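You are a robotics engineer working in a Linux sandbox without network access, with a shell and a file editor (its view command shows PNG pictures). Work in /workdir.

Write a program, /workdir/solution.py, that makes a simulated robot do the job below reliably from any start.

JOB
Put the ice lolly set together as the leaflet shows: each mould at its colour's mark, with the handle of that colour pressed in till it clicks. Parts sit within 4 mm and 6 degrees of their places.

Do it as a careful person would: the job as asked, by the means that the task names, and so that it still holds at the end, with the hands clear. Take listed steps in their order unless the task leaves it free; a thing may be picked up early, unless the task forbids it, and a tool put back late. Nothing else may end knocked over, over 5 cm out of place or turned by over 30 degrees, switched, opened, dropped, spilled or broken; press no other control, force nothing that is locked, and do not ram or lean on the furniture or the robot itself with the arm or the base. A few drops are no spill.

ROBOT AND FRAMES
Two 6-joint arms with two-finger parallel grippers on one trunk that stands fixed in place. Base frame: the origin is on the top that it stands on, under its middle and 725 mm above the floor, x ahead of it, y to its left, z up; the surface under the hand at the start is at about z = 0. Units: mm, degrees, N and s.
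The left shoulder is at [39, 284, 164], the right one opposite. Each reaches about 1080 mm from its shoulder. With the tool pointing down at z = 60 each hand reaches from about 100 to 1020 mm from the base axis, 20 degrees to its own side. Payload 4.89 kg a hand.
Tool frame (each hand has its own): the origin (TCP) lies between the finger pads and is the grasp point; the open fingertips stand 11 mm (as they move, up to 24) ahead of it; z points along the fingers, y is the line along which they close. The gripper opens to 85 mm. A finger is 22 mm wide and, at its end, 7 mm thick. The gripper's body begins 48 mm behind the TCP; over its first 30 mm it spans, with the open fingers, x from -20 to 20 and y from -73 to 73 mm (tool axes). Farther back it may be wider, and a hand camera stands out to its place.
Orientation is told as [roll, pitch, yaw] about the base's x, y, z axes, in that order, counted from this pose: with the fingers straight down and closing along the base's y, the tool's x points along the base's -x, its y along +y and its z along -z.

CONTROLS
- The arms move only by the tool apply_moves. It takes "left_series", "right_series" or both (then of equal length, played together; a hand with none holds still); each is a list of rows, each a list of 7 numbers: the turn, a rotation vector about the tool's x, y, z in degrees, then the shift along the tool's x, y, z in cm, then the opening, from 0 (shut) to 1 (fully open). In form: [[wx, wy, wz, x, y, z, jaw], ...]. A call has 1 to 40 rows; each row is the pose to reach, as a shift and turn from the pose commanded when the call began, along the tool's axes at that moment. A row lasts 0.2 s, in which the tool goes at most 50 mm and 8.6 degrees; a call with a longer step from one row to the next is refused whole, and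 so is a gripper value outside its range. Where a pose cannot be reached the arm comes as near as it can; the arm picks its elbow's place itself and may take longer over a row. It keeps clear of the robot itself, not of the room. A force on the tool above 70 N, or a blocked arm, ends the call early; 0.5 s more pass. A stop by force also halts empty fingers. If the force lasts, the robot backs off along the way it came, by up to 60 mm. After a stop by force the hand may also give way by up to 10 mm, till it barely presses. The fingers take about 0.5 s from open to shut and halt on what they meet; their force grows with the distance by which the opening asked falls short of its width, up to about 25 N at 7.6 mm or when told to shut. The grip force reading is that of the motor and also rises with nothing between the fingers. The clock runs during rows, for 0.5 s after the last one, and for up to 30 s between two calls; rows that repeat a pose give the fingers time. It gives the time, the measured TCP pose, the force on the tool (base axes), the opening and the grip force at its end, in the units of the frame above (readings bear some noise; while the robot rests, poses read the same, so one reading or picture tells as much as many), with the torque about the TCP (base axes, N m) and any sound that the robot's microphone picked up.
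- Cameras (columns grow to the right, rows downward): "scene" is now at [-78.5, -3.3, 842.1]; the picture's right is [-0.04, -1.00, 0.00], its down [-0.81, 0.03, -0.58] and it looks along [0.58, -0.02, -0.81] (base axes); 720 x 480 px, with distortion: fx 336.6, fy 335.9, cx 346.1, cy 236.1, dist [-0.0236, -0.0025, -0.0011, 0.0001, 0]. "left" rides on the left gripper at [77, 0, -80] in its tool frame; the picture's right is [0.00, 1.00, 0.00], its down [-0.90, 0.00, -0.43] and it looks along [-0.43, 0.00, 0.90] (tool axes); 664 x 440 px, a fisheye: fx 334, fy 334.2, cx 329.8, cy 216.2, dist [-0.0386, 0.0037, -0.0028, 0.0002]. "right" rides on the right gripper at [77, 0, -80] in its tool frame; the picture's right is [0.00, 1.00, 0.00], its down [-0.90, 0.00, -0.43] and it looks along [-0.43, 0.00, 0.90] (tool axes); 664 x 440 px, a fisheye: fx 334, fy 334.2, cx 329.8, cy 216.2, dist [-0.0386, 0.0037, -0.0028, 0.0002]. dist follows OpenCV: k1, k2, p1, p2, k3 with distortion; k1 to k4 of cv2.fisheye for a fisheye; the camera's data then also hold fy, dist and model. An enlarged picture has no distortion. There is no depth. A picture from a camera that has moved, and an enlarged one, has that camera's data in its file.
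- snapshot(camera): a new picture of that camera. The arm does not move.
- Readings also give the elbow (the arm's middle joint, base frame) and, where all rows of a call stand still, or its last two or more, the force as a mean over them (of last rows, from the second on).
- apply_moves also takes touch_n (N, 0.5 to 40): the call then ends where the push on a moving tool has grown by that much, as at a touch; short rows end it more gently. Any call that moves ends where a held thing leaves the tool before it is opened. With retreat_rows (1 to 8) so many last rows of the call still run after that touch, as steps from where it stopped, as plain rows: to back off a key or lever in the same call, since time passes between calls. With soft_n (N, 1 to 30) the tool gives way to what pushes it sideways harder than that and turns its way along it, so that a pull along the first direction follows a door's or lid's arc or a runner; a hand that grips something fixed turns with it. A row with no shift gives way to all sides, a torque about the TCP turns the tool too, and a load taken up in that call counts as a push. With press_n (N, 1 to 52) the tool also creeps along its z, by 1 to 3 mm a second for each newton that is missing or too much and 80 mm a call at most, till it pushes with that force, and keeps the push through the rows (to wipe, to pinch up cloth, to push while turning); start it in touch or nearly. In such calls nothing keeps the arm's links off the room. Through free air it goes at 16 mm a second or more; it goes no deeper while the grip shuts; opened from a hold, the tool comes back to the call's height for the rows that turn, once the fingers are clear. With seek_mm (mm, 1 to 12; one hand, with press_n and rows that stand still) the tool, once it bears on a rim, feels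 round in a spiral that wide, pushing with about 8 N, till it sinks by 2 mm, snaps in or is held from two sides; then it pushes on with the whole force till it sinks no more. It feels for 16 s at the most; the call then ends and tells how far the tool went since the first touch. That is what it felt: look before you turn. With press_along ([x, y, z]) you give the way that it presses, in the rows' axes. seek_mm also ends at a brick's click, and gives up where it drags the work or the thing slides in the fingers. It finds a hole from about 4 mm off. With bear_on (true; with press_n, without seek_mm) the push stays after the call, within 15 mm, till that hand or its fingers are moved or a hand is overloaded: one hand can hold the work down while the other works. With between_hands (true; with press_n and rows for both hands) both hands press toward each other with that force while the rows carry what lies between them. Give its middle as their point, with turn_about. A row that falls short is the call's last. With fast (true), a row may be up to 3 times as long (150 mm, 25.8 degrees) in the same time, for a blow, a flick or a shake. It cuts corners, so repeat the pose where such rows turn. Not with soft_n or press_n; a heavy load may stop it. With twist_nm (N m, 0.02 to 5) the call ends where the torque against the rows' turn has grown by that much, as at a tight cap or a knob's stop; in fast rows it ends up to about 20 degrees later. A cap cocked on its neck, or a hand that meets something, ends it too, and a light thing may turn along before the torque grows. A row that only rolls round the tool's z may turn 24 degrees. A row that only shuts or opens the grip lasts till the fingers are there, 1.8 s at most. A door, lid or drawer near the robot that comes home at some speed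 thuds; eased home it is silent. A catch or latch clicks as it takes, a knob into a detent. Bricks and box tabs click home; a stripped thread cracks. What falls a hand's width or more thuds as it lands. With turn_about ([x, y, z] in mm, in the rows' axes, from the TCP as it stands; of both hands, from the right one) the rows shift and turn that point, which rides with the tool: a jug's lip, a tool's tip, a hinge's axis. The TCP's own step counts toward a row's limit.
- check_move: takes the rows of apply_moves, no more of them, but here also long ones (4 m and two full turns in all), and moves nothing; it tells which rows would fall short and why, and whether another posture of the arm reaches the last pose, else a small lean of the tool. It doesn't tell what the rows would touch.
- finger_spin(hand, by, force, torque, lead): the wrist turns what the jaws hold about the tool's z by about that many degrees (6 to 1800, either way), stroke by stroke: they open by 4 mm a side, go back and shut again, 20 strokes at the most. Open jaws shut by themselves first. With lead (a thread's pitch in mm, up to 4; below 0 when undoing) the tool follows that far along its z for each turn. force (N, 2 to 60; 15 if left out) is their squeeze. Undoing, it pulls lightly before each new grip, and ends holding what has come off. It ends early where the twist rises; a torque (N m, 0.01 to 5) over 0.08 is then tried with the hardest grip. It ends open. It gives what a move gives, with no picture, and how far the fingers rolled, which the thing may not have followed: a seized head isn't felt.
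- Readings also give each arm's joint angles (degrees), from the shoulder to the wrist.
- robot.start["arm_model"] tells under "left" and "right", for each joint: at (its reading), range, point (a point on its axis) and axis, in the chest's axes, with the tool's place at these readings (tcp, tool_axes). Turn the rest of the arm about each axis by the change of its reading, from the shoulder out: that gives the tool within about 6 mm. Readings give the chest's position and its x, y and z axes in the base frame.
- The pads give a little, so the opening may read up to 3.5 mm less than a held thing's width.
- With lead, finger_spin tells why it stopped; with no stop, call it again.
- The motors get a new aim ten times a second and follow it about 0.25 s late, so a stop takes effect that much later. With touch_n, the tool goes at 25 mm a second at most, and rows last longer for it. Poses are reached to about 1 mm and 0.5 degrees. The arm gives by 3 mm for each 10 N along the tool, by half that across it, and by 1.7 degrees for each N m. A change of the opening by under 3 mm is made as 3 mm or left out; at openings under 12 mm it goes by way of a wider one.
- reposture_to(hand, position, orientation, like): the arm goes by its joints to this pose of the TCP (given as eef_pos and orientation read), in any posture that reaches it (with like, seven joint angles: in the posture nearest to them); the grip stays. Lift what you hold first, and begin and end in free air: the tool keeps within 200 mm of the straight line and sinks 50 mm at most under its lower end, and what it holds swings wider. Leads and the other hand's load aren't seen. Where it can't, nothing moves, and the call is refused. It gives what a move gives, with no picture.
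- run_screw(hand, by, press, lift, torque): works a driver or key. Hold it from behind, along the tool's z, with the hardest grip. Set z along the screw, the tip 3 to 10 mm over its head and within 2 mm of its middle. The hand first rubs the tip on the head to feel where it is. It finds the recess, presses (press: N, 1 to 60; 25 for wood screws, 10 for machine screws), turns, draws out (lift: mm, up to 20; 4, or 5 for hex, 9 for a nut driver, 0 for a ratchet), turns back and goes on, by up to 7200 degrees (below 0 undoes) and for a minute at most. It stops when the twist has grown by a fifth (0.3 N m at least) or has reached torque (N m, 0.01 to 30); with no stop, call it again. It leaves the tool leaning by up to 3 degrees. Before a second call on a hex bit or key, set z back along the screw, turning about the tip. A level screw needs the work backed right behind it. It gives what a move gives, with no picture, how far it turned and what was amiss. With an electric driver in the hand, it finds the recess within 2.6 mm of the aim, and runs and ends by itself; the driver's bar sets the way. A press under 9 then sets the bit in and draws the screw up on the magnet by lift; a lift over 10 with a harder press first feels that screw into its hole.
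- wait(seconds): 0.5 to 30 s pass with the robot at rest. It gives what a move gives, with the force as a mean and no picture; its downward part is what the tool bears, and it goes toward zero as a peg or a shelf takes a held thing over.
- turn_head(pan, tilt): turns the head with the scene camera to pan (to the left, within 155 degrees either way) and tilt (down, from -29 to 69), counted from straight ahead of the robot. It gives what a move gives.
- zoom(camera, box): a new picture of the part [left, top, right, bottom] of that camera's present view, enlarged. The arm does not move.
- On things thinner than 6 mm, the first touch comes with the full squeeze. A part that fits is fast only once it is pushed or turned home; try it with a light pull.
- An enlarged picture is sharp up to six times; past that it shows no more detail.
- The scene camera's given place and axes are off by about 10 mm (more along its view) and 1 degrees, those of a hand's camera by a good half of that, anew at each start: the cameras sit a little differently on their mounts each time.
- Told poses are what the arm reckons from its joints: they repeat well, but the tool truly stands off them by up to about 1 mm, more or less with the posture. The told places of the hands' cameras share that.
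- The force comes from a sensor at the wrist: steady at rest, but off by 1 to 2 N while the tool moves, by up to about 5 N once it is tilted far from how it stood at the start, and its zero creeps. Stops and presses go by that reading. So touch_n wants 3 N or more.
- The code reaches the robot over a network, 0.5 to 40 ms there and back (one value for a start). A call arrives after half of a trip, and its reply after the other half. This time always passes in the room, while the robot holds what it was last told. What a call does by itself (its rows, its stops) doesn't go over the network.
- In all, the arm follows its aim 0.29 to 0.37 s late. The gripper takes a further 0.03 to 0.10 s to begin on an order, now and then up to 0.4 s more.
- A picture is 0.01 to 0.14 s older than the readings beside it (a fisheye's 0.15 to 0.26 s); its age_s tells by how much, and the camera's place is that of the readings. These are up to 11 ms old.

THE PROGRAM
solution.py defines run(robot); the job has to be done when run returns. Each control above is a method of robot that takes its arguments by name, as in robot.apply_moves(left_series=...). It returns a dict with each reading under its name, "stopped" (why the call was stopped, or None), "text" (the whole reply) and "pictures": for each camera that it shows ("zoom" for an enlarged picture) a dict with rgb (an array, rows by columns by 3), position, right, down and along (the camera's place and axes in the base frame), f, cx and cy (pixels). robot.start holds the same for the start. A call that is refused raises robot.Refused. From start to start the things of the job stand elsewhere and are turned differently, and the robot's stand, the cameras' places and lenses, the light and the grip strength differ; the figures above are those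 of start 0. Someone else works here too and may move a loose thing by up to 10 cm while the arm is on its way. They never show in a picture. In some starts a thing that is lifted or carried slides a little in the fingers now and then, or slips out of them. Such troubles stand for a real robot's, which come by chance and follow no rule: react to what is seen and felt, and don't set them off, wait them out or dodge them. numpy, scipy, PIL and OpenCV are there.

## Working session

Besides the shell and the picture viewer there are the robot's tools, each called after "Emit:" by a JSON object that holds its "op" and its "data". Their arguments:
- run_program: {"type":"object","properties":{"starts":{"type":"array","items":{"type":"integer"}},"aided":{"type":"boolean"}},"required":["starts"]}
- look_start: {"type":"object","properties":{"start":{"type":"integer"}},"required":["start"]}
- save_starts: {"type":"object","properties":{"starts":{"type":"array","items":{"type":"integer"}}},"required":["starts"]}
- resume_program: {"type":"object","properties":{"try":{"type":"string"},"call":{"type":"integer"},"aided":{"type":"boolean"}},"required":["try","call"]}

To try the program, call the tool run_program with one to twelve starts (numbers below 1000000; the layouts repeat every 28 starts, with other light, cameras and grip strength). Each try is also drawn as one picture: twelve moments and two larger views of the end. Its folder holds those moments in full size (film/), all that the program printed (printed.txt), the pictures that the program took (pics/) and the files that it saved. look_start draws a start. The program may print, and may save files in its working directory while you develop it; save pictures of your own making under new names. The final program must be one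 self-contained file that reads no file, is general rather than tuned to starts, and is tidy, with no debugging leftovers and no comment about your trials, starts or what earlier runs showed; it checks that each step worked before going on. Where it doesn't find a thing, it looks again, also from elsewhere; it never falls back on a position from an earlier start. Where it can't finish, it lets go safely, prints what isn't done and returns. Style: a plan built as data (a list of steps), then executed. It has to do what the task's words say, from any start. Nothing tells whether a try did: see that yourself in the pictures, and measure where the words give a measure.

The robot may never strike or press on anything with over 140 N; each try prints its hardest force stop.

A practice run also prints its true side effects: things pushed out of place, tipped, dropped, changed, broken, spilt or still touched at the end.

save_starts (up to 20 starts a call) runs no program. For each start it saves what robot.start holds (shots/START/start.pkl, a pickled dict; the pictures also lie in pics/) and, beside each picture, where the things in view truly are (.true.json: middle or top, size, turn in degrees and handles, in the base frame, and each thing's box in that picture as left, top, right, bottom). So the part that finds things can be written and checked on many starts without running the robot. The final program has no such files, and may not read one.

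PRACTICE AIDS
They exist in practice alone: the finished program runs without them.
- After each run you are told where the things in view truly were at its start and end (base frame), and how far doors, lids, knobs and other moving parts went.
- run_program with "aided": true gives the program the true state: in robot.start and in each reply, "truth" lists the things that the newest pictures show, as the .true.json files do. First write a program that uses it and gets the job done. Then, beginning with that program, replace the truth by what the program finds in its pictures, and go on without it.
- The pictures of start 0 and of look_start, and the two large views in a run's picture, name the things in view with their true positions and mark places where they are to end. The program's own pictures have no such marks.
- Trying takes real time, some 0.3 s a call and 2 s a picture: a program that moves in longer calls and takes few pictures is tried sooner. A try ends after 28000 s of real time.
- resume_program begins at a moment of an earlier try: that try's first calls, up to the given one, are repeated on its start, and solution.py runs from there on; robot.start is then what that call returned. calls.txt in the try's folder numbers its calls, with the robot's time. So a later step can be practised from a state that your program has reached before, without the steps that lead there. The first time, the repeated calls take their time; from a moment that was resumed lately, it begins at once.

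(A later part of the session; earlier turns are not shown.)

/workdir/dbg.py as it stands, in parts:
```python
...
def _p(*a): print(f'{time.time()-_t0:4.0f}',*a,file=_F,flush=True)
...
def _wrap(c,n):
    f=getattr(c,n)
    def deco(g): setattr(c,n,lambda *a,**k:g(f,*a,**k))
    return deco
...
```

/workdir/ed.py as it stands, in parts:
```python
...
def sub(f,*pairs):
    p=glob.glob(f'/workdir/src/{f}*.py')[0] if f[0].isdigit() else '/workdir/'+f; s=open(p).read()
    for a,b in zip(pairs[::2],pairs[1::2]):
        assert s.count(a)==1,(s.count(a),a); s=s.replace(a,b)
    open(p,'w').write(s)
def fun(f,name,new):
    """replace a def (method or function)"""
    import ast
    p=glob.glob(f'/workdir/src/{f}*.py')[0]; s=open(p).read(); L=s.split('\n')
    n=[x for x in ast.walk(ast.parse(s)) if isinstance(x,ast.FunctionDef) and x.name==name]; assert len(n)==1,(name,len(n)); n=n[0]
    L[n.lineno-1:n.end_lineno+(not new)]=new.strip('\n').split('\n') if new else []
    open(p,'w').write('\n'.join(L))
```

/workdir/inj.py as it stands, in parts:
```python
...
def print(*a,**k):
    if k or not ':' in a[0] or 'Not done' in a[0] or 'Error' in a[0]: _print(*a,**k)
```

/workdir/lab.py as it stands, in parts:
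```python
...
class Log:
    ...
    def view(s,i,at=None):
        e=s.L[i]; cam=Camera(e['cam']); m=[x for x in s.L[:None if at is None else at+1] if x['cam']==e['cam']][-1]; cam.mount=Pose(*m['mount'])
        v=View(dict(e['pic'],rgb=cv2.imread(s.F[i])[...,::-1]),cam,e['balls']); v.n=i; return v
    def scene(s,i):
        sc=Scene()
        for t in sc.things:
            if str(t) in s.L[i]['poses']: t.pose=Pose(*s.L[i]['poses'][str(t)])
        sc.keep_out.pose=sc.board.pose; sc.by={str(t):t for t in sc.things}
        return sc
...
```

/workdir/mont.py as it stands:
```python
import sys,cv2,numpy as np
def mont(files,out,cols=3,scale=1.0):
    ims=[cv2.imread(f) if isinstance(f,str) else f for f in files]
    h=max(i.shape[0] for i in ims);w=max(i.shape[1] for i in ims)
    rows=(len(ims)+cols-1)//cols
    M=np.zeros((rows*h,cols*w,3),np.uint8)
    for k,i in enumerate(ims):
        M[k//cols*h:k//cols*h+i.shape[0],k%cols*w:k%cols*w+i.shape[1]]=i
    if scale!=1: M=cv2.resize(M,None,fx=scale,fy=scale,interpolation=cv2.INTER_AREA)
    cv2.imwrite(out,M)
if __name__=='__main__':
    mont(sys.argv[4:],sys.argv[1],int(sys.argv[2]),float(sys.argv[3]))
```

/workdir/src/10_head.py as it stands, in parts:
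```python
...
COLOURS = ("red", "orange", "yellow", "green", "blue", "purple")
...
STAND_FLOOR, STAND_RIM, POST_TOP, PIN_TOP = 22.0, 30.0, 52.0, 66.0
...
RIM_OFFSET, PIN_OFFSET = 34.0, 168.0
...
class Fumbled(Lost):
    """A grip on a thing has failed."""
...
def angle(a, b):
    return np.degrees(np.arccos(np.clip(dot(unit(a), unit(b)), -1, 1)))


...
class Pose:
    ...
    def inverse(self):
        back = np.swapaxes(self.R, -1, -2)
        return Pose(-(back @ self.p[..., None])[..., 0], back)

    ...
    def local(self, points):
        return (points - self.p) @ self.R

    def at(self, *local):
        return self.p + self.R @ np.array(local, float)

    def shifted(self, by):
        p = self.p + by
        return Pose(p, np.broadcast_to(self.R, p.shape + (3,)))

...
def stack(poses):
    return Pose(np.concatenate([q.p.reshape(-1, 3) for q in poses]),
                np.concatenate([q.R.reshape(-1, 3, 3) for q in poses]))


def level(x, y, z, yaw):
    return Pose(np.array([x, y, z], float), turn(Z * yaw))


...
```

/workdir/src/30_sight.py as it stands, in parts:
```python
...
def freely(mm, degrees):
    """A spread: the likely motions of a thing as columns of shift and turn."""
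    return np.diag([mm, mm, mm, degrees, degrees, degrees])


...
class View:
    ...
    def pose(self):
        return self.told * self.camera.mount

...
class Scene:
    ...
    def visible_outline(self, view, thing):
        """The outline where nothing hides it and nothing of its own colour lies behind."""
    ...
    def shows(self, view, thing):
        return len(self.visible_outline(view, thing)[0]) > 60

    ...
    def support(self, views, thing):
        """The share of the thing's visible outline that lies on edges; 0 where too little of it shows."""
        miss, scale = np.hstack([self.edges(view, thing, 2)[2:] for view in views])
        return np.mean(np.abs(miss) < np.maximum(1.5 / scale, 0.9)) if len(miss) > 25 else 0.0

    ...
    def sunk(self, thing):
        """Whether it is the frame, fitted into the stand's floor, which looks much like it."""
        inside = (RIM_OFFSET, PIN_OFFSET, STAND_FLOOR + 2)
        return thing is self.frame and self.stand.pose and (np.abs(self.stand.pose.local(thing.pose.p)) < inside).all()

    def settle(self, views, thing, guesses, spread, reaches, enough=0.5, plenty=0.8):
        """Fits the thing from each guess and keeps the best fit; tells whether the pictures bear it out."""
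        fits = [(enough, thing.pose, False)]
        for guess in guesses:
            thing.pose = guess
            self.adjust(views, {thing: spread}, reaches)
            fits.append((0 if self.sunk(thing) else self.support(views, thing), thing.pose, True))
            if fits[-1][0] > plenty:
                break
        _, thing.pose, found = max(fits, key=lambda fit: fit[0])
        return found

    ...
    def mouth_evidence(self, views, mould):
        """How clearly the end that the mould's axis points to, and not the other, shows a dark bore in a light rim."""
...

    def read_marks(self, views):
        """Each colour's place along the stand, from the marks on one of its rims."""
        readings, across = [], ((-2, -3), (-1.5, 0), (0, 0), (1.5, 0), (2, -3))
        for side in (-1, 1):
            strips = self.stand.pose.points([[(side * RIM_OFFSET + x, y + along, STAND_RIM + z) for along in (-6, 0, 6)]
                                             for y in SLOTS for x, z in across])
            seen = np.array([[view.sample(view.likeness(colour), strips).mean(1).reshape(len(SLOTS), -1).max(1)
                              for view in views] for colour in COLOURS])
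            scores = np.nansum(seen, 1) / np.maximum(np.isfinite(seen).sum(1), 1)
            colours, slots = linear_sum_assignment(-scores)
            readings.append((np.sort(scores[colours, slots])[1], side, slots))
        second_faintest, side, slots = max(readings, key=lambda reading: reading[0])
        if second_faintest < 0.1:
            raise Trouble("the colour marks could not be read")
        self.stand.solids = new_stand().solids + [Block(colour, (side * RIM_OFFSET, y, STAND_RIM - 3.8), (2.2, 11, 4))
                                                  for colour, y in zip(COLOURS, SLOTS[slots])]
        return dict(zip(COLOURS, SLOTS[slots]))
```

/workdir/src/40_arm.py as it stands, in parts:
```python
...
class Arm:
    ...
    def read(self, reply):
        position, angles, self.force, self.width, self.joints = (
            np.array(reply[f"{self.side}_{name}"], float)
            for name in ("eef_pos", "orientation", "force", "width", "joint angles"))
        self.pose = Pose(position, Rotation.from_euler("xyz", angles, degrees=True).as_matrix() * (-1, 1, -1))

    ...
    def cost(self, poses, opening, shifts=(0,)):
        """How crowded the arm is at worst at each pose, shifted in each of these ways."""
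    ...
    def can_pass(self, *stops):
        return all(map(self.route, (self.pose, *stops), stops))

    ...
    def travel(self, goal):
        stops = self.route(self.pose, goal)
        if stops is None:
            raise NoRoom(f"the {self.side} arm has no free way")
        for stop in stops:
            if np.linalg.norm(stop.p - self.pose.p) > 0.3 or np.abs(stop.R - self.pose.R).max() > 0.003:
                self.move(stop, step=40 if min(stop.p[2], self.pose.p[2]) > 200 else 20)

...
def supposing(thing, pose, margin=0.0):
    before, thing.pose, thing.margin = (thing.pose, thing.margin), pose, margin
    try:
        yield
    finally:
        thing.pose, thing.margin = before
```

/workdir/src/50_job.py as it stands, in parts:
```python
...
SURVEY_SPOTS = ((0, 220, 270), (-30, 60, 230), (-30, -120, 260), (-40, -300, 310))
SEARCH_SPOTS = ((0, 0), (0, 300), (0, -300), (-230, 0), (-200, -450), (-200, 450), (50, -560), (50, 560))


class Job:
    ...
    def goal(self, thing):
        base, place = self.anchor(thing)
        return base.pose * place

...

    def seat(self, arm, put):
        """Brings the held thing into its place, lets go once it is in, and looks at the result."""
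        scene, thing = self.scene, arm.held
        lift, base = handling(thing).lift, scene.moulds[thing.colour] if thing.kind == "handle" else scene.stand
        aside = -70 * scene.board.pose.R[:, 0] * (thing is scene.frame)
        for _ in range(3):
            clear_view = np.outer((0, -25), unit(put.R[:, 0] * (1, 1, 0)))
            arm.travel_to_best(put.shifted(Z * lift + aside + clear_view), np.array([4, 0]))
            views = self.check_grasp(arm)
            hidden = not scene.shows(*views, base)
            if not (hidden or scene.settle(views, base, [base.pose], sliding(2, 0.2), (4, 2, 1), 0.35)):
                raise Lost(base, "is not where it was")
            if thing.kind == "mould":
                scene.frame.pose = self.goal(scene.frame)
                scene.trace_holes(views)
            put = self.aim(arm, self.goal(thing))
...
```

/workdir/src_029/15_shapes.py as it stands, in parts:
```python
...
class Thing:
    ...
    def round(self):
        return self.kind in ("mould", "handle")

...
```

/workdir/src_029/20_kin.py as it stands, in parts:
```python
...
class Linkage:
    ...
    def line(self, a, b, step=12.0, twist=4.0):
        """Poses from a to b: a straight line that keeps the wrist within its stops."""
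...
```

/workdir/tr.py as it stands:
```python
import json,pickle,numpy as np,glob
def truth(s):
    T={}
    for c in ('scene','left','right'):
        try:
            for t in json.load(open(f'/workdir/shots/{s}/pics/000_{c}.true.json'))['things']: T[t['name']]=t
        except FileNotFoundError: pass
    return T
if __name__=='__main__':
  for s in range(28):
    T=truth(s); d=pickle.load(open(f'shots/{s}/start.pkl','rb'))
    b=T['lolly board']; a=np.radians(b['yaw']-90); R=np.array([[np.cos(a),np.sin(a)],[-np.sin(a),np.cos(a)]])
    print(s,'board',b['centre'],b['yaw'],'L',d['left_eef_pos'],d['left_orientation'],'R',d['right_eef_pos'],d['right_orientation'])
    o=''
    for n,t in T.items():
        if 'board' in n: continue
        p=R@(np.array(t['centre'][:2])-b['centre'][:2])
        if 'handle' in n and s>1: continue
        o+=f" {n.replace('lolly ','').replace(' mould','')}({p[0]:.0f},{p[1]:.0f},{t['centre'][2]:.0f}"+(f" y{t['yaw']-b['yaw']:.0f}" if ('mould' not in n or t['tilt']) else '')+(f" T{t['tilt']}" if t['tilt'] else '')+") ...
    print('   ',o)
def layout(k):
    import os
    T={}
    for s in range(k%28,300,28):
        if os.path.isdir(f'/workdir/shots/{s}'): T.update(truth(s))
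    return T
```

```bash
cd /workdir && cp -r src src_032 && cp solution.py solution_032.py && cat dbg.py; echo ------; cat inj.py; echo ------; cat lab.py; echo -----; cat ed.py; echo ----; cat build.sh sm.sh lg.sh
```

```text
# ---- debug harness
import pickle,sys,time,traceback
np.set_printoptions(precision=1,suppress=True,linewidth=250)
_LOG=[];_T={};_t0=time.time();_F=open('log.txt','w');_bad=[0]
class Abort(Exception): pass
def _p(*a): print(f'{time.time()-_t0:4.0f}',*a,file=_F,flush=True)
def _tn(t): return f'{t.colour} lolly {t.kind}' if t.round else 'lolly '+t.kind
def _err(t):
    q=_T.get(_tn(t))
    if t.pose is None or not q: return f'{t}: {t.pose and t.pose.p} true {q and (q["centre"],q["tilt"])}'
    return f'{t}: err {(t.pose.p-q["centre"])[:3 if t.round or t.kind=="frame" else 2]} tilt {angle(t.pose.z,Z):.1f}/{q["tilt"]}'+('' if t.round else f' yaw {(yaw_of(t.pose)-q["yaw"])%180-90:.2f}')
def _wrap(c,n):
    f=getattr(c,n)
    def deco(g): setattr(c,n,lambda *a,**k:g(f,*a,**k))
    return deco
@_wrap(Job,'look')
def _(f,s,cam,box=CLOSE_VIEW):
    class R:
        def zoom(_,**k):
            r=rb.zoom(**k); R.r=r; return r
    rb=s.robot; s.robot=R()
    try: v=f(s,cam,box)
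    finally: s.robot=rb
    for q in R.r.get('truth') or []:
        o=_T.get(q['name']); _T[q['name']]=q; t=[t for t in s.scene.things if _tn(t)==q['name']]
        if o and t and t[0].pose and np.hypot(*(np.array(o['centre'])-q['centre'])[:2])>4 and np.hypot(*(t[0].pose.p-q['centre'])[:2])>4: _p('!! MOVED',q['name'],o['centre'],q['centre'],q['tilt'])
    v.n=len(_LOG); tag=sys._getframe(2).f_code.co_name
    _LOG.append(dict(pic={k:x for k,x in R.r['pictures']['zoom'].items() if k!='rgb'},cam=cam.name,mount=(cam.mount.p,cam.mount.R),balls=v.robot_balls,mounts={c.name:(c.mount.p,c.mount.R) for c in [s.head]+[a.camera for a in s.arms]},poses={str(t):(t.pose.p,t.pose.R) for t in s.scene.known()},truth=dict(_T),tag=tag,slots=s.slots,tool={a.side:(a.pose.p,a.pose.R,float(a.width)) for a in s.arms},held=str(s.arms[0].held),cur=getattr(s,'cur',None)))
    pickle.dump(_LOG,open('log.pkl','wb')); _p('pic',v.n,cam.name,tag)
    return v
@_wrap(Arm,'move')
def _(f,s,goal,*a,**k):
    try:
        r=f(s,goal,*a,**k); return r
    except Trouble as e: r={'text':'TROUBLE '+str(e)}; raise
    except Exception as e: r={'text':'EXC '+str(e)}; raise
    finally: _p(' ',s.side[0],sys._getframe(2).f_code.co_name,goal.p,'d',s.pose.p-goal.p,f'tilt {angle(s.pose.z,-Z):.0f} q',s.joints[[0,1,3,4,5,6]].round().astype(int),'F',s.force,'w',s.width,{x:k[x] for x in k if x.endswith(('_n','mm'))} or '',[l[:110] for l in r['text'].split('\n') if not l.startswith(('left','right','time_s','chest','head','hardest','stops so'))] or '')
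@_wrap(Scene,'settle')
def _(f,s,V,t,*a,**k):
    r=f(s,V,t,*a,**k); _p('#',sys._getframe(2).f_code.co_name,[v.n for v in V],r,f'{s.support(V,t):.2f}' if t.pose else '',_err(t)); return r
@_wrap(Scene,'adjust')
def _(f,s,V,sp,re_,cam=None):
    f(s,V,sp,re_,cam)
    if cam: _p('# cal',cam.name,cam.mount.p,Rotation.from_matrix(cam.mount.R).as_rotvec(degrees=True).round(2).tolist(),*[_err(t)+f' {s.support(V,t):.2f}' for t in list(sp)[:4]])
@_wrap(Job,'check_grasp')
def _(f,s,arm):
    t=arm.held; P=t.pose; r=f(s,arm); q=_T.get(_tn(t))
    _p('GRASP' if q and np.linalg.norm(q['centre']-P.p)>2.5 or np.linalg.norm(t.pose.p-P.p)>(.01 if t.round else 2) else 'grasp',t,'true slide',*(((q['centre']-P.p)@arm.pose.R,q['tilt']) if q else ()),'seen',(t.pose.p-P.p)@arm.pose.R,f'{angle(t.pose.z,P.z):.1f}'); return r
@_wrap(Thing,'lose')
def _(f,s): _p('!! lose',sys._getframe(2).f_code.co_name,_err(s)); f(s)
@_wrap(Scene,'mouth_evidence')
def _(f,s,V,t):
    r=f(s,V,t); _p('# mouth',f'{r:.2f}',_err(t)); return r
@_wrap(Job,'choose')
def _(f,s,t):
    s.cur=str(t); x=f(s,t); _p('== choose',t,x.arm.side,f'{angle(x.pick.z,-Z):.0f}>{angle(x.put.z,-Z):.0f} cost {x.cost:.0f}',x.goal.p); return x
@_wrap(Job,'recover')
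def _(f,s):
    _p('!! TROUBLE',sys.exc_info()[1]); _bad[0]+=1
    if _bad[0]>MAXBAD: raise Abort
    try: f(s)
    except Trouble as e: _p('!! in recover',e); raise
_run=run;MAXBAD=12
def run(robot):
    try: _run(robot)
    except Abort: print('ABORT')
    except Exception: _p(traceback.format_exc()); print(traceback.format_exc()[-600:])
    _p('end')
------

# ---- belief corruption (development only): the same as a thing having been moved
MAXBAD=14;_done=set();_rng=[None]
def _r(s):
    _rng[0]=_rng[0] or np.random.default_rng(int(abs(s.robot.start['left_eef_pos'][0])*10)); return _rng[0]
def _shift(s,t,r,far):
    for _ in range(200):
        q=t.pose.nudged(np.r_[heading(r.random()*360)*r.uniform(15,far),0,0,r.normal()*(0 if t.round else 4)])
        if t.kind=='stand' or t.kind=='handle' or is_free(s.scene,[],t,q,1): return q*t.pose.inverse()
    return level(0,0,0,0)
@_wrap(Job,'pick_up')
def _(f,s,t):
    r=_r(s)
    if t not in _done:
        _done.add(t)
        if r.random()<{'frame':.5,'mould':.35,'handle':.2}[t.kind]:
            o=t.pose.p; t.pose=_shift(s,t,r,100)*t.pose; _p('!! INJECT moved',t,t.pose.p-o)
    return f(s,t)
@_wrap(Job,'seat')
def _(f,s,arm,put):
    t=arm.held; r=_r(s); sc=s.scene
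    if (t,) not in _done:
        _done.add((t,)); u=r.random()
        if u<{'frame':.3,'mould':.12,'handle':.12}[t.kind]:
            on=[x for x in sc.known(t) if x is sc.stand or x.kind in('frame','mould','handle') and (np.abs(sc.stand.pose.local(x.pose.p))[:2]<(30,170)).all()]
            o=sc.stand.pose.p; T=_shift(s,sc.stand,r,60); put=T*put
            for x in on: x.pose=T*x.pose
            _p('!! INJECT stand moved, holding',t,sc.stand.pose.p-o)
        elif t.kind=='frame' and u<.85:
            ln=arm.linkage.line(arm.pose,put.shifted(Z*60)); k=int(r.random()*(len(ln)-1)); arm.move(ln[k]); arm.held=None; _p('!! INJECT drop',t,t.pose.p)
            arm.move(ln[-1],opening=arm.width+10,step=20); t.pose=arm.pose*arm.grasp; raise Fumbled(t,'dropped on purpose')
    return f(s,arm,put)
_print=print
def print(*a,**k):
    if k or not ':' in a[0] or 'Not done' in a[0] or 'Error' in a[0]: _print(*a,**k)
------
import glob,pickle,time,json,os,sys
for f in sorted(glob.glob('/workdir/src/*.py')): exec(compile(open(f).read(),f,'exec'))
from mont import mont
from tr import truth,layout
np.set_printoptions(precision=1,suppress=True,linewidth=200)
STARTS=sorted(int(os.path.basename(p)) for p in glob.glob('/workdir/shots/*'))
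def undist(p):
    K=np.array([[p['f'],0,p['cx']],[0,p['fy'],p['cy']],[0,0,1]]); q=dict(p)
    if p['model']=='fisheye':
        K2=np.array([[225,0,332],[0,225,300],[0,0,1.]]); m=cv2.fisheye.initUndistortRectifyMap(K,p['dist'],np.eye(3),K2,(664,600),cv2.CV_32FC1); q.update(rgb=cv2.remap(p['rgb'],*m,cv2.INTER_LINEAR),f=225,cx=332,cy=300)
    else: q['rgb']=cv2.undistort(p['rgb'],K,p['dist'])
    return q
def draw(sc,v,things=None,z=1,reach=2):
    im=cv2.resize((v.rgb[...,::-1]*255).astype(np.uint8),None,fx=z,fy=z,interpolation=cv2.INTER_CUBIC)
    for t in things or sc.known():
        if t.pose is None: continue
        P,o,m,s=sc.edges(v,t,reach)
        for p,ok in zip((v.project(P)+.5)*z-.5,np.abs(m)<np.maximum(1.2/s,.9)): cv2.circle(im,tuple(np.round(p*8).astype(int)),8,(0,0,0) if ok else (255,0,255),-1,cv2.LINE_AA,3)
    return im
def tname(t): return f'{t.colour} lolly {t.kind}' if t.round else 'lolly '+t.kind
NOB=np.zeros((0,4))
class Fake:
    def __init__(s,k): s.start=pickle.load(open(f'/workdir/shots/{k}/start.pkl','rb'))
def true_scene(s,flip=1):
    T=layout(s); sc=Scene()
    for t,z in((sc.board,0),(sc.stand,0),(sc.frame,30),(sc.leaflet,0)):
        q=T.get(tname(t))
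        if q: t.pose=level(*q['centre'][:2],z,q['yaw']-90)
    if sc.board.pose is None: sc.board.pose=sc.stand.pose*level(-50,-15,0,0)
    for t in sc.parts:
        q=T[tname(t)]; t.pose=Pose(np.array(q['centre']),upright_to(flip*heading(q['yaw']+90.) if q['tilt']>45 else Z))
    sc.keep_out.pose=sc.board.pose
    return sc
def fake_arms(s,sc):
    r=Fake(s); L,R=Arm(r,'left',sc),Arm(r,'right',sc); L.other,R.other=R,L
    for a in (L,R): a.move=lambda g,*x,a=a,**k:setattr(a,'pose',g)
    if abs(R.joints[0])>120: R.pose=R.linkage.tool_at((20,0,35,35,90,0)); R.note_bulk()
    return L,R
def rundir(n): return sorted(glob.glob(f'/workdir/runs/*{n}'))[-1]
class Log:
    def __init__(s,n):
        s.d=rundir(n); s.L=pickle.load(open(s.d+'/log.pkl','rb')); s.F=sorted(glob.glob(s.d+'/pics/*zoom.png'))
    def view(s,i,at=None):
        e=s.L[i]; cam=Camera(e['cam']); m=[x for x in s.L[:None if at is None else at+1] if x['cam']==e['cam']][-1]; cam.mount=Pose(*m['mount'])
        v=View(dict(e['pic'],rgb=cv2.imread(s.F[i])[...,::-1]),cam,e['balls']); v.n=i; return v
    def scene(s,i):
        sc=Scene()
        for t in sc.things:
            if str(t) in s.L[i]['poses']: t.pose=Pose(*s.L[i]['poses'][str(t)])
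        sc.keep_out.pose=sc.board.pose; sc.by={str(t):t for t in sc.things}
        return sc
    def err(s,i,t):
        q=s.L[i]['truth'].get(tname(t))
        return f'{t}: err {t.pose and t.pose.p-q["centre"]} tilt {t.pose and round(angle(t.pose.z,Z))}/{q["tilt"]}'
def tscene(g,i):
    sc=g.scene(i)
    for t in sc.parts:
        q=g.L[i]['truth'].get(tname(t))
        if q and q['tilt']<4 and str(t)!=g.L[i]['held']: t.pose=Pose(np.array(q['centre']),np.eye(3))
    return sc
_lv=Log.view
def _view(s,i,at=None):
    v=_lv(s,i,at); b=s.scene(max(i,1)).board
    if hasattr(v,'balance') and b.pose: v.balance(b.pose)
    return v
Log.view=_view
def crop(sc,v,t,size=200,half=50,txt=''):
    c=v.project(t.pose.p); r=half*v.f/v.pose.local(t.pose.p)[2]; z=size/2/r
    im=cv2.warpAffine((v.rgb[...,::-1]*255).astype(np.uint8),np.array([[z,0,size/2-z*c[0]],[0,z,size/2-z*c[1]]]),(size,size))
    P,o,m,s=sc.edges(v,t,2)
    for p,ok in zip((v.project(P)-c)*z+size/2,np.abs(m)<np.maximum(1.2/s,.9)): cv2.circle(im,tuple(np.round(p*8).astype(int)),7,(0,0,0) if ok else (255,0,255),-1,cv2.LINE_AA,3)
    cv2.putText(im,txt,(2,14),0,.5,(0,0,255),1); return im
-----
import glob
def sub(f,*pairs):
    p=glob.glob(f'/workdir/src/{f}*.py')[0] if f[0].isdigit() else '/workdir/'+f; s=open(p).read()
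    for a,b in zip(pairs[::2],pairs[1::2]):
        assert s.count(a)==1,(s.count(a),a); s=s.replace(a,b)
    open(p,'w').write(s)
def fun(f,name,new):
    """replace a def (method or function)"""
    import ast
    p=glob.glob(f'/workdir/src/{f}*.py')[0]; s=open(p).read(); L=s.split('\n')
    n=[x for x in ast.walk(ast.parse(s)) if isinstance(x,ast.FunctionDef) and x.name==name]; assert len(n)==1,(name,len(n)); n=n[0]
    L[n.lineno-1:n.end_lineno+(not new)]=new.strip('\n').split('\n') if new else []
    open(p,'w').write('\n'.join(L))
----
#!/bin/bash
cd /workdir; cat src/*.py > solution.py; [ -n "$1" ] && cat dbg.py >> solution.py; [ "$1" = i ] && cat inj.py >> solution.py; python -m py_compile solution.py && wc -l solution.py
#!/bin/bash
for d in runs/$1_start*; do echo "== $d"; grep -E "GRASP|!!| False |Error|line [0-9]+, in| end|seek_mm|choose.*(cost [2-9][0-9]|leaflet)" $d/log.txt | grep -vE "find_loose.*None|find_ends|find_leaflet.*False|tell_ends.*False 0.[89]|tell_ends.*False 1.00|on purpose|lose __init__|comes_to_rest|, -7[0-9][0-9]" | sed -e 's/array//g; s/  */ /g; s/\[ /[/g; s/ mould/M/; s/ handle/H/; s/true slide//; s/press .*seek_mm.*first touch: \(\[[^]]*\]\).*/seek \1/; s/ lolly//; s/\.0\([],]\)/\1/g; s/find_part \[[^]]*\]/find_part/; s/^ //' | uniq -f1 | cut -c1-110 | head -${2:-14}; done
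#!/bin/bash
# lg.sh run t0 t1
awk -v a=$2 -v b=$3 '$1>=a && $1<=b' $(ls -d runs/*$1 | tail -1)/log.txt | grep -v "set_opening.*w [0-9.]* *$" | sed -e 's/array//g; s/  */ /g; s/\[ /[/g; s/ q \[[^]]*\]//; s/stopped in row \([0-9]*\) ([a-z]* hand)/stop/; s/the force on the tool changed by as much as was asked/touch/' | grep -v "^ *[0-9]* pic" | cut -c1-${4:-230}
```

```bash
cd /workdir && cat > e1.py <<'EOF'
from ed import *
sub('30', '''    def read_marks(self, views):''', '''    def only_its_mould(self, views, part):
        """Whether the part is a handle fitted over the mouth of its mould although that shows open."""
        mould = self.moulds[part.colour]
        if part is mould or mould.pose is None or np.linalg.norm(part.pose.p - mould.pose.p) > 60:
            return False
        covered = self.mouth_evidence(views, mould)
        with supposing(part, None):
            return self.mouth_evidence(views, mould) > covered + 0.12

    def read_marks(self, views):''')
sub('50', '''    def seat(self, arm, put):''', '''    def bear_inward(self, arm, goal):
        """Carries the load half the way to the goal, toward the board's free lane and away from the table's edge."""
        board, way = self.scene.board.pose, arm.linkage.line(arm.pose, goal)
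        middle = way[len(way) // 2]
        inward = np.clip(board.local(middle.p)[0] - FREE_LANE, 0, np.linalg.norm(goal.p - middle.p))
        via = middle.shifted(-inward * board.R[:, 0])
        if arm.cost(stack([via]), arm.width)[0] < 6 and arm.can_pass(via, goal):
            arm.travel(via)

    def seat(self, arm, put):''',
'''        aside = -70 * scene.board.pose.R[:, 0] * (thing is scene.frame)
''','''        aside = -70 * scene.board.pose.R[:, 0] * (thing is scene.frame)
        if thing.kind == "handle":
            self.bear_inward(arm, put.shifted(Z * lift))
''',
'''(50, -560), (50, 560))
''','''(50, -560), (50, 560))
FREE_LANE = -50.0
''')
EOF
python e1.py; cat > t23.py <<'EOF'
# mouth test: seated handle present vs absent, single hand views and view sets
from lab import *
from multiprocessing import Pool
def one(d):
    g=Log(os.path.basename(d)); out=[]
    for i,e in enumerate(g.L):
        if e['cam']=='scene' or e['held']!='None': continue
        T=e['truth']
        ms=[c for c in COLOURS if f'{c} lolly mould' in T and abs(T[f'{c} lolly mould']['centre'][2]-58)<1 and f'{c} mould' in e['poses']]
        if len(ms)<6: continue
        v=g.view(i); sc=g.scene(i)
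        for c in ms:
            h=sc.handles[c]; m=sc.moulds[c]; real=np.linalg.norm(np.array(T[f'{c} lolly handle']['centre'])-m.pose.p)<36
            if real and (not h.pose or np.linalg.norm(h.pose.p-m.pose.p)>36): continue
            with supposing(h,m.pose*level(0,0,28,0)):
                if not sc.shows(v,h): continue
                ok=sc.settle([v],h,[h.pose],freely(6,6),(6,3,2),.55); s=sc.support([v],h)
                cov=sc.mouth_evidence([v],m)
                with supposing(h,None): op=sc.mouth_evidence([v],m)
                out.append((real,ok,s,op-cov,c,os.path.basename(d),i,angle(v.pose.p-m.pose.p,Z)))
    return out
R=sum(Pool(6).map(one,sorted(glob.glob('runs/031_*'))),[])
for real in (True,False):
    r=[x for x in R if x[0]==real]; print(real,len(r),'accepted',sum(x[1] for x in r),'>.7',sum(x[2]>.7 for x in r))
    r=[x for x in r if x[1]]; print(np.percentile([x[3] for x in r],[0,1,5,25,50,75,95,99,100]).round(2).tolist())
    for x in sorted(r,key=lambda x:x[3]*(-1 if real else 1))[:8]: print('  ',[round(y,2) if isinstance(y,float) else y for y in x])
EOF
nproc; time python t23.py
```

```text
2
True 0 accepted 0 >.7 0Traceback (most recent call last):
  File "/workdir/t23.py", line 25, in <module>
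    r=[x for x in r if x[1]]; print(np.percentile([x[3] for x in r],[0,1,5,25,50,75,95,99,100]).round(2).tolist())
                                    ~~~~~~~~~~~~~^^^^^^^^^^^^^^^^^^^^^^^^^^^^^^^^^^^^^^^^^^^^^^
    return _quantile_unchecked(
        a, q, axis, out, overwrite_input, method, keepdims, weights)
    return _ureduce(a,
                    func=_quantile_ureduce_func,
    ...<5 lines>...
                    overwrite_input=overwrite_input,
                    method=method)
    r = func(a, **kwargs)
    result = _quantile(arr,
                       quantiles=q,
    ...<2 lines>...
                       out=out,
                       weights=wgt)
    slices_having_nans = np.isnan(arr[-1, ...])
                                  ~~~^^^^^^^^^
IndexError: index -1 is out of bounds for axis 0 with size 0

real	0m18.517s
user	0m28.381s
sys	0m1.788s
```

```bash
cd /workdir && python - <<'EOF'
from lab import *
g=Log('031_start525379')
e=g.L[-3]; print(e['held'],e['cam'],e['tag'],list(e['poses']))
for k,q in e['truth'].items(): print(k,q['centre'],q['tilt'])
print(e['poses']['red mould'][0],e['poses']['red handle'][0])
v=g.view(len(g.L)-2); sc=g.scene(len(g.L)-2)
for h in sc.handles.values(): print(len(sc.visible_outline(v,h)[0]))
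EOF
```

```text
None left look_at ['board', 'stand', 'frame', 'leaflet', 'red mould', 'orange mould', 'yellow mould', 'green mould', 'blue mould', 'purple mould', 'red handle', 'orange handle', 'yellow handle', 'green handle', 'blue handle', 'purple handle']
lolly frame [551.0, -34.0, 56.0] 0
red lolly mould [551.0, -164.0, 58.0] 0
orange lolly mould [550.0, -112.0, 58.0] 0
yellow lolly mould [551.0, -60.0, 58.0] 0
green lolly mould [550.0, -8.0, 58.0] 0
blue lolly mould [552.0, 44.0, 58.0] 0
purple lolly mould [551.0, 96.0, 58.0] 0
red lolly handle [551.0, -164.0, 86.0] 0
orange lolly handle [550.0, -112.0, 86.0] 0
yellow lolly handle [551.0, -60.0, 86.0] 0
green lolly handle [550.0, -8.0, 86.0] 0
blue lolly handle [552.0, 44.0, 86.0] 0
purple lolly handle [551.0, 96.0, 86.0] 0
lolly stand [550.0, -35.0, 39.0] 0
lolly board [500.0, -50.0, 33.0] 0
lolly leaflet [174.0, -132.0, 133.0] 0
[ 552. -164.   58.] [ 551.5 -163.4   86. ]
47
46
47
46
46
46
```

```bash
cd /workdir && sed -i 's/if not sc.shows(v,h): continue/if len(sc.visible_outline(v,h)[0])<26: continue/; s/Pool(6)/Pool(2)/' t23.py && time python t23.py
```

```text
True 237 accepted 237 >.7 237
[-0.25, -0.22, -0.2, -0.1, -0.03, 0.0, 0.06, 0.08, 0.1]
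   [np.True_, True, np.float64(0.97), np.float64(0.1), 'green', '031_start401578', 54, np.float64(28.75)]
   [np.True_, True, np.float64(0.98), np.float64(0.1), 'green', '031_start221132', 60, np.float64(28.32)]
   [np.True_, True, np.float64(0.94), np.float64(0.09), 'green', '031_start302680', 55, np.float64(26.17)]
   [np.True_, True, np.float64(0.94), np.float64(0.08), 'green', '031_start577755', 55, np.float64(26.16)]
   [np.True_, True, np.float64(0.97), np.float64(0.08), 'green', '031_start525379', 69, np.float64(25.78)]
   [np.True_, True, np.float64(1.0), np.float64(0.08), 'blue', '031_start84454', 66, np.float64(25.17)]
   [np.True_, True, np.float64(0.97), np.float64(0.08), 'blue', '031_start525379', 73, np.float64(26.12)]
   [np.True_, True, np.float64(0.92), np.float64(0.07), 'purple', '031_start401578', 58, np.float64(20.07)]
False 236 accepted 165 >.7 140
[0.0, 0.12, 0.2, 0.33, 0.34, 0.35, 0.35, 0.35, 0.35]
   [np.False_, True, np.float64(0.98), np.float64(0.0), 'green', '031_start401578', 42, np.float64(3.44)]
   [np.False_, True, np.float64(1.0), np.float64(0.0), 'yellow', '031_start425128', 51, np.float64(5.86)]
   [np.False_, True, np.float64(0.62), np.float64(0.19), 'yellow', '031_start42959', 35, np.float64(48.63)]
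   [np.False_, True, np.float64(0.56), np.float64(0.19), 'yellow', '031_start87735', 35, np.float64(49.19)]
   [np.False_, True, np.float64(0.67), np.float64(0.19), 'blue', '031_start425128', 45, np.float64(51.04)]
   [np.False_, True, np.float64(0.57), np.float64(0.2), 'blue', '031_start577755', 37, np.float64(50.46)]
   [np.False_, True, np.float64(0.61), np.float64(0.2), 'purple', '031_start87735', 41, np.float64(49.94)]
   [np.False_, True, np.float64(0.64), np.float64(0.2), 'purple', '031_start87735', 45, np.float64(49.65)]
real	0m44.432s
user	1m8.905s
sys	0m1.356s
```

```bash
cd /workdir && cat > e1.py <<'EOF'
from ed import *
fun('30','only_its_mould','')
fun('30','sunk','''
    def mistaken(self, views, thing):
        """Whether the fit has caught on a look-alike: the frame on the stand's floor, a handle on its open mould."""
        if thing is self.frame and self.stand.pose:
            return (np.abs(self.stand.pose.local(thing.pose.p)) < (RIM_OFFSET, PIN_OFFSET, STAND_FLOOR + 2)).all()
        mould = thing.kind == "handle" and self.moulds[thing.colour]
        if mould and mould.pose and (np.abs(mould.pose.local(thing.pose.at(0, 0, 10))) < (10, 10, 55)).all():
            with supposing(thing, None):
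                return any(self.mouth_evidence([view], mould) > 0.17 for view in views)
        return False
''')
sub('30','self.sunk(thing)','self.mistaken(views, thing)')
EOF
python e1.py; sed -n '/def mouth_evidence/,/def read_marks/p' src/30_sight.py | tail -5; time python t23.py; cat inj_drop.py
```

```text
                bore, rim = np.percentile(light[:3], 25), np.percentile(light[3:].max(0), 25)
                evidence += end * facing * np.clip(0.78 - bore / (rim + 1e-3), -0.25, 0.35)
        return evidence

    def read_marks(self, views):
True 237 accepted 237 >.7 237
[-0.25, -0.22, -0.2, -0.1, -0.03, 0.0, 0.06, 0.08, 0.1]
   [np.True_, True, np.float64(0.97), np.float64(0.1), 'green', '031_start401578', 54, np.float64(28.75)]
   [np.True_, True, np.float64(0.98), np.float64(0.1), 'green', '031_start221132', 60, np.float64(28.32)]
   [np.True_, True, np.float64(0.94), np.float64(0.09), 'green', '031_start302680', 55, np.float64(26.17)]
   [np.True_, True, np.float64(0.94), np.float64(0.08), 'green', '031_start577755', 55, np.float64(26.16)]
   [np.True_, True, np.float64(0.97), np.float64(0.08), 'green', '031_start525379', 69, np.float64(25.78)]
   [np.True_, True, np.float64(1.0), np.float64(0.08), 'blue', '031_start84454', 66, np.float64(25.17)]
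   [np.True_, True, np.float64(0.97), np.float64(0.08), 'blue', '031_start525379', 73, np.float64(26.12)]
   [np.True_, True, np.float64(0.92), np.float64(0.07), 'purple', '031_start401578', 58, np.float64(20.07)]
False 236 accepted 0 >.7 0

# ---- drop injection (development only)
MAXBAD=16;_dropped=set();_rng=[None];PROB={'handle':.6,'mould':.3,'frame':.3,'leaflet':0}
@_wrap(Job,'seat')
def _(f,s,arm,put):
    t=arm.held; _rng[0]=_rng[0] or np.random.default_rng(int(abs(s.robot.start['left_eef_pos'][0])*10)+SEED); r=_rng[0]
    if t not in _dropped:
        _dropped.add(t)
        if r.random()<PROB[t.kind]:
            st=[arm.pose]+arm.route(arm.pose,put.shifted(Z*HANDLING[t.kind].lift))
            if len(st)==2:
                ln=arm.linkage.line(*st); k=int(r.random()*(len(ln)-1)); arm.move(ln[k]); arm.held=None; _p('!! INJECT',t,t.pose.p)
                arm.move(ln[-1],opening=arm.width+10,step=20); t.pose=arm.pose*arm.grasp; raise Lost(t,'dropped on purpose')
    return f(s,arm,put)
SEED=0Traceback (most recent call last):
  File "/workdir/t23.py", line 25, in <module>
    r=[x for x in r if x[1]]; print(np.percentile([x[3] for x in r],[0,1,5,25,50,75,95,99,100]).round(2).tolist())
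                                    ~~~~~~~~~~~~~^^^^^^^^^^^^^^^^^^^^^^^^^^^^^^^^^^^^^^^^^^^^^^
    return _quantile_unchecked(
        a, q, axis, out, overwrite_input, method, keepdims, weights)
    return _ureduce(a,
                    func=_quantile_ureduce_func,
    ...<5 lines>...
                    overwrite_input=overwrite_input,
                    method=method)
    r = func(a, **kwargs)
    result = _quantile(arr,
                       quantiles=q,
    ...<2 lines>...
                       out=out,
                       weights=wgt)
    slices_having_nans = np.isnan(arr[-1, ...])
                                  ~~~^^^^^^^^^
IndexError: index -1 is out of bounds for axis 0 with size 0

real	0m56.894s
user	1m14.034s
sys	0m1.593s
```

```bash
cd /workdir && cp inj.py inj_move.py && cat > inj.py <<'EOF'

# ---- drop injection (development only)
MAXBAD=40;_dropped=set();_rng=[None];_left=[None]
def _r(s):
    _rng[0]=_rng[0] or np.random.default_rng(int(abs(s.robot.start['left_eef_pos'][0])*10)+1); return _rng[0]
@_wrap(Job,'bear_inward')
def _(f,s,arm,goal):
    t=arm.held; r=_r(s)
    if t in _dropped: return f(s,arm,goal)
    _dropped.add(t); kind='straight' if r.random()<.5 else 'inward'
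    _left[0]=[r.random()*np.linalg.norm(goal.p-arm.pose.p)*(1.15 if kind=='inward' else 1),kind]
    if kind=='inward': f(s,arm,goal)
@_wrap(Job,'check_grasp')
def _(f,s,arm): _left[0]=None; return f(s,arm)
_mv=Arm.move
def move(s,goal,*a,**k):
    if _left[0] and s.held:
        d=np.linalg.norm(goal.p-s.pose.p)
        if _left[0][0]<d:
            ln=s.linkage.line(s.pose,goal,20,7.5); n=int(len(ln)*_left[0][0]/d)+1; ps=stack([ln]+[goal]*4)[:n+3]; rows=s.pose.inverse()*ps
            rows=np.c_[Rotation.from_matrix(rows.R).as_rotvec(degrees=True),rows.p/10,(np.arange(len(rows))>=n)*.33]
            s.read(s.robot.apply_moves(**{f'{s.side}_series':rows[:40].round(4).tolist()})); s.opening=28.
            t,s.held=s.held,None; t.pose=s.pose*s.grasp; _p('!! INJECT',_left[0][1],t,s.scene.board.pose.local(ps[n-1].p)); _left[0]=None
            raise Fumbled(t,'dropped on purpose')
        _left[0][0]-=d
    return _mv(s,goal,*a,**k)
Arm.move=move
_print=print
def print(*a,**k):
    if k or not ':' in a[0] or 'Not done' in a[0] or 'Error' in a[0]: _print(*a,**k)
EOF
./build.sh i
```

```text
1883 solution.py
```

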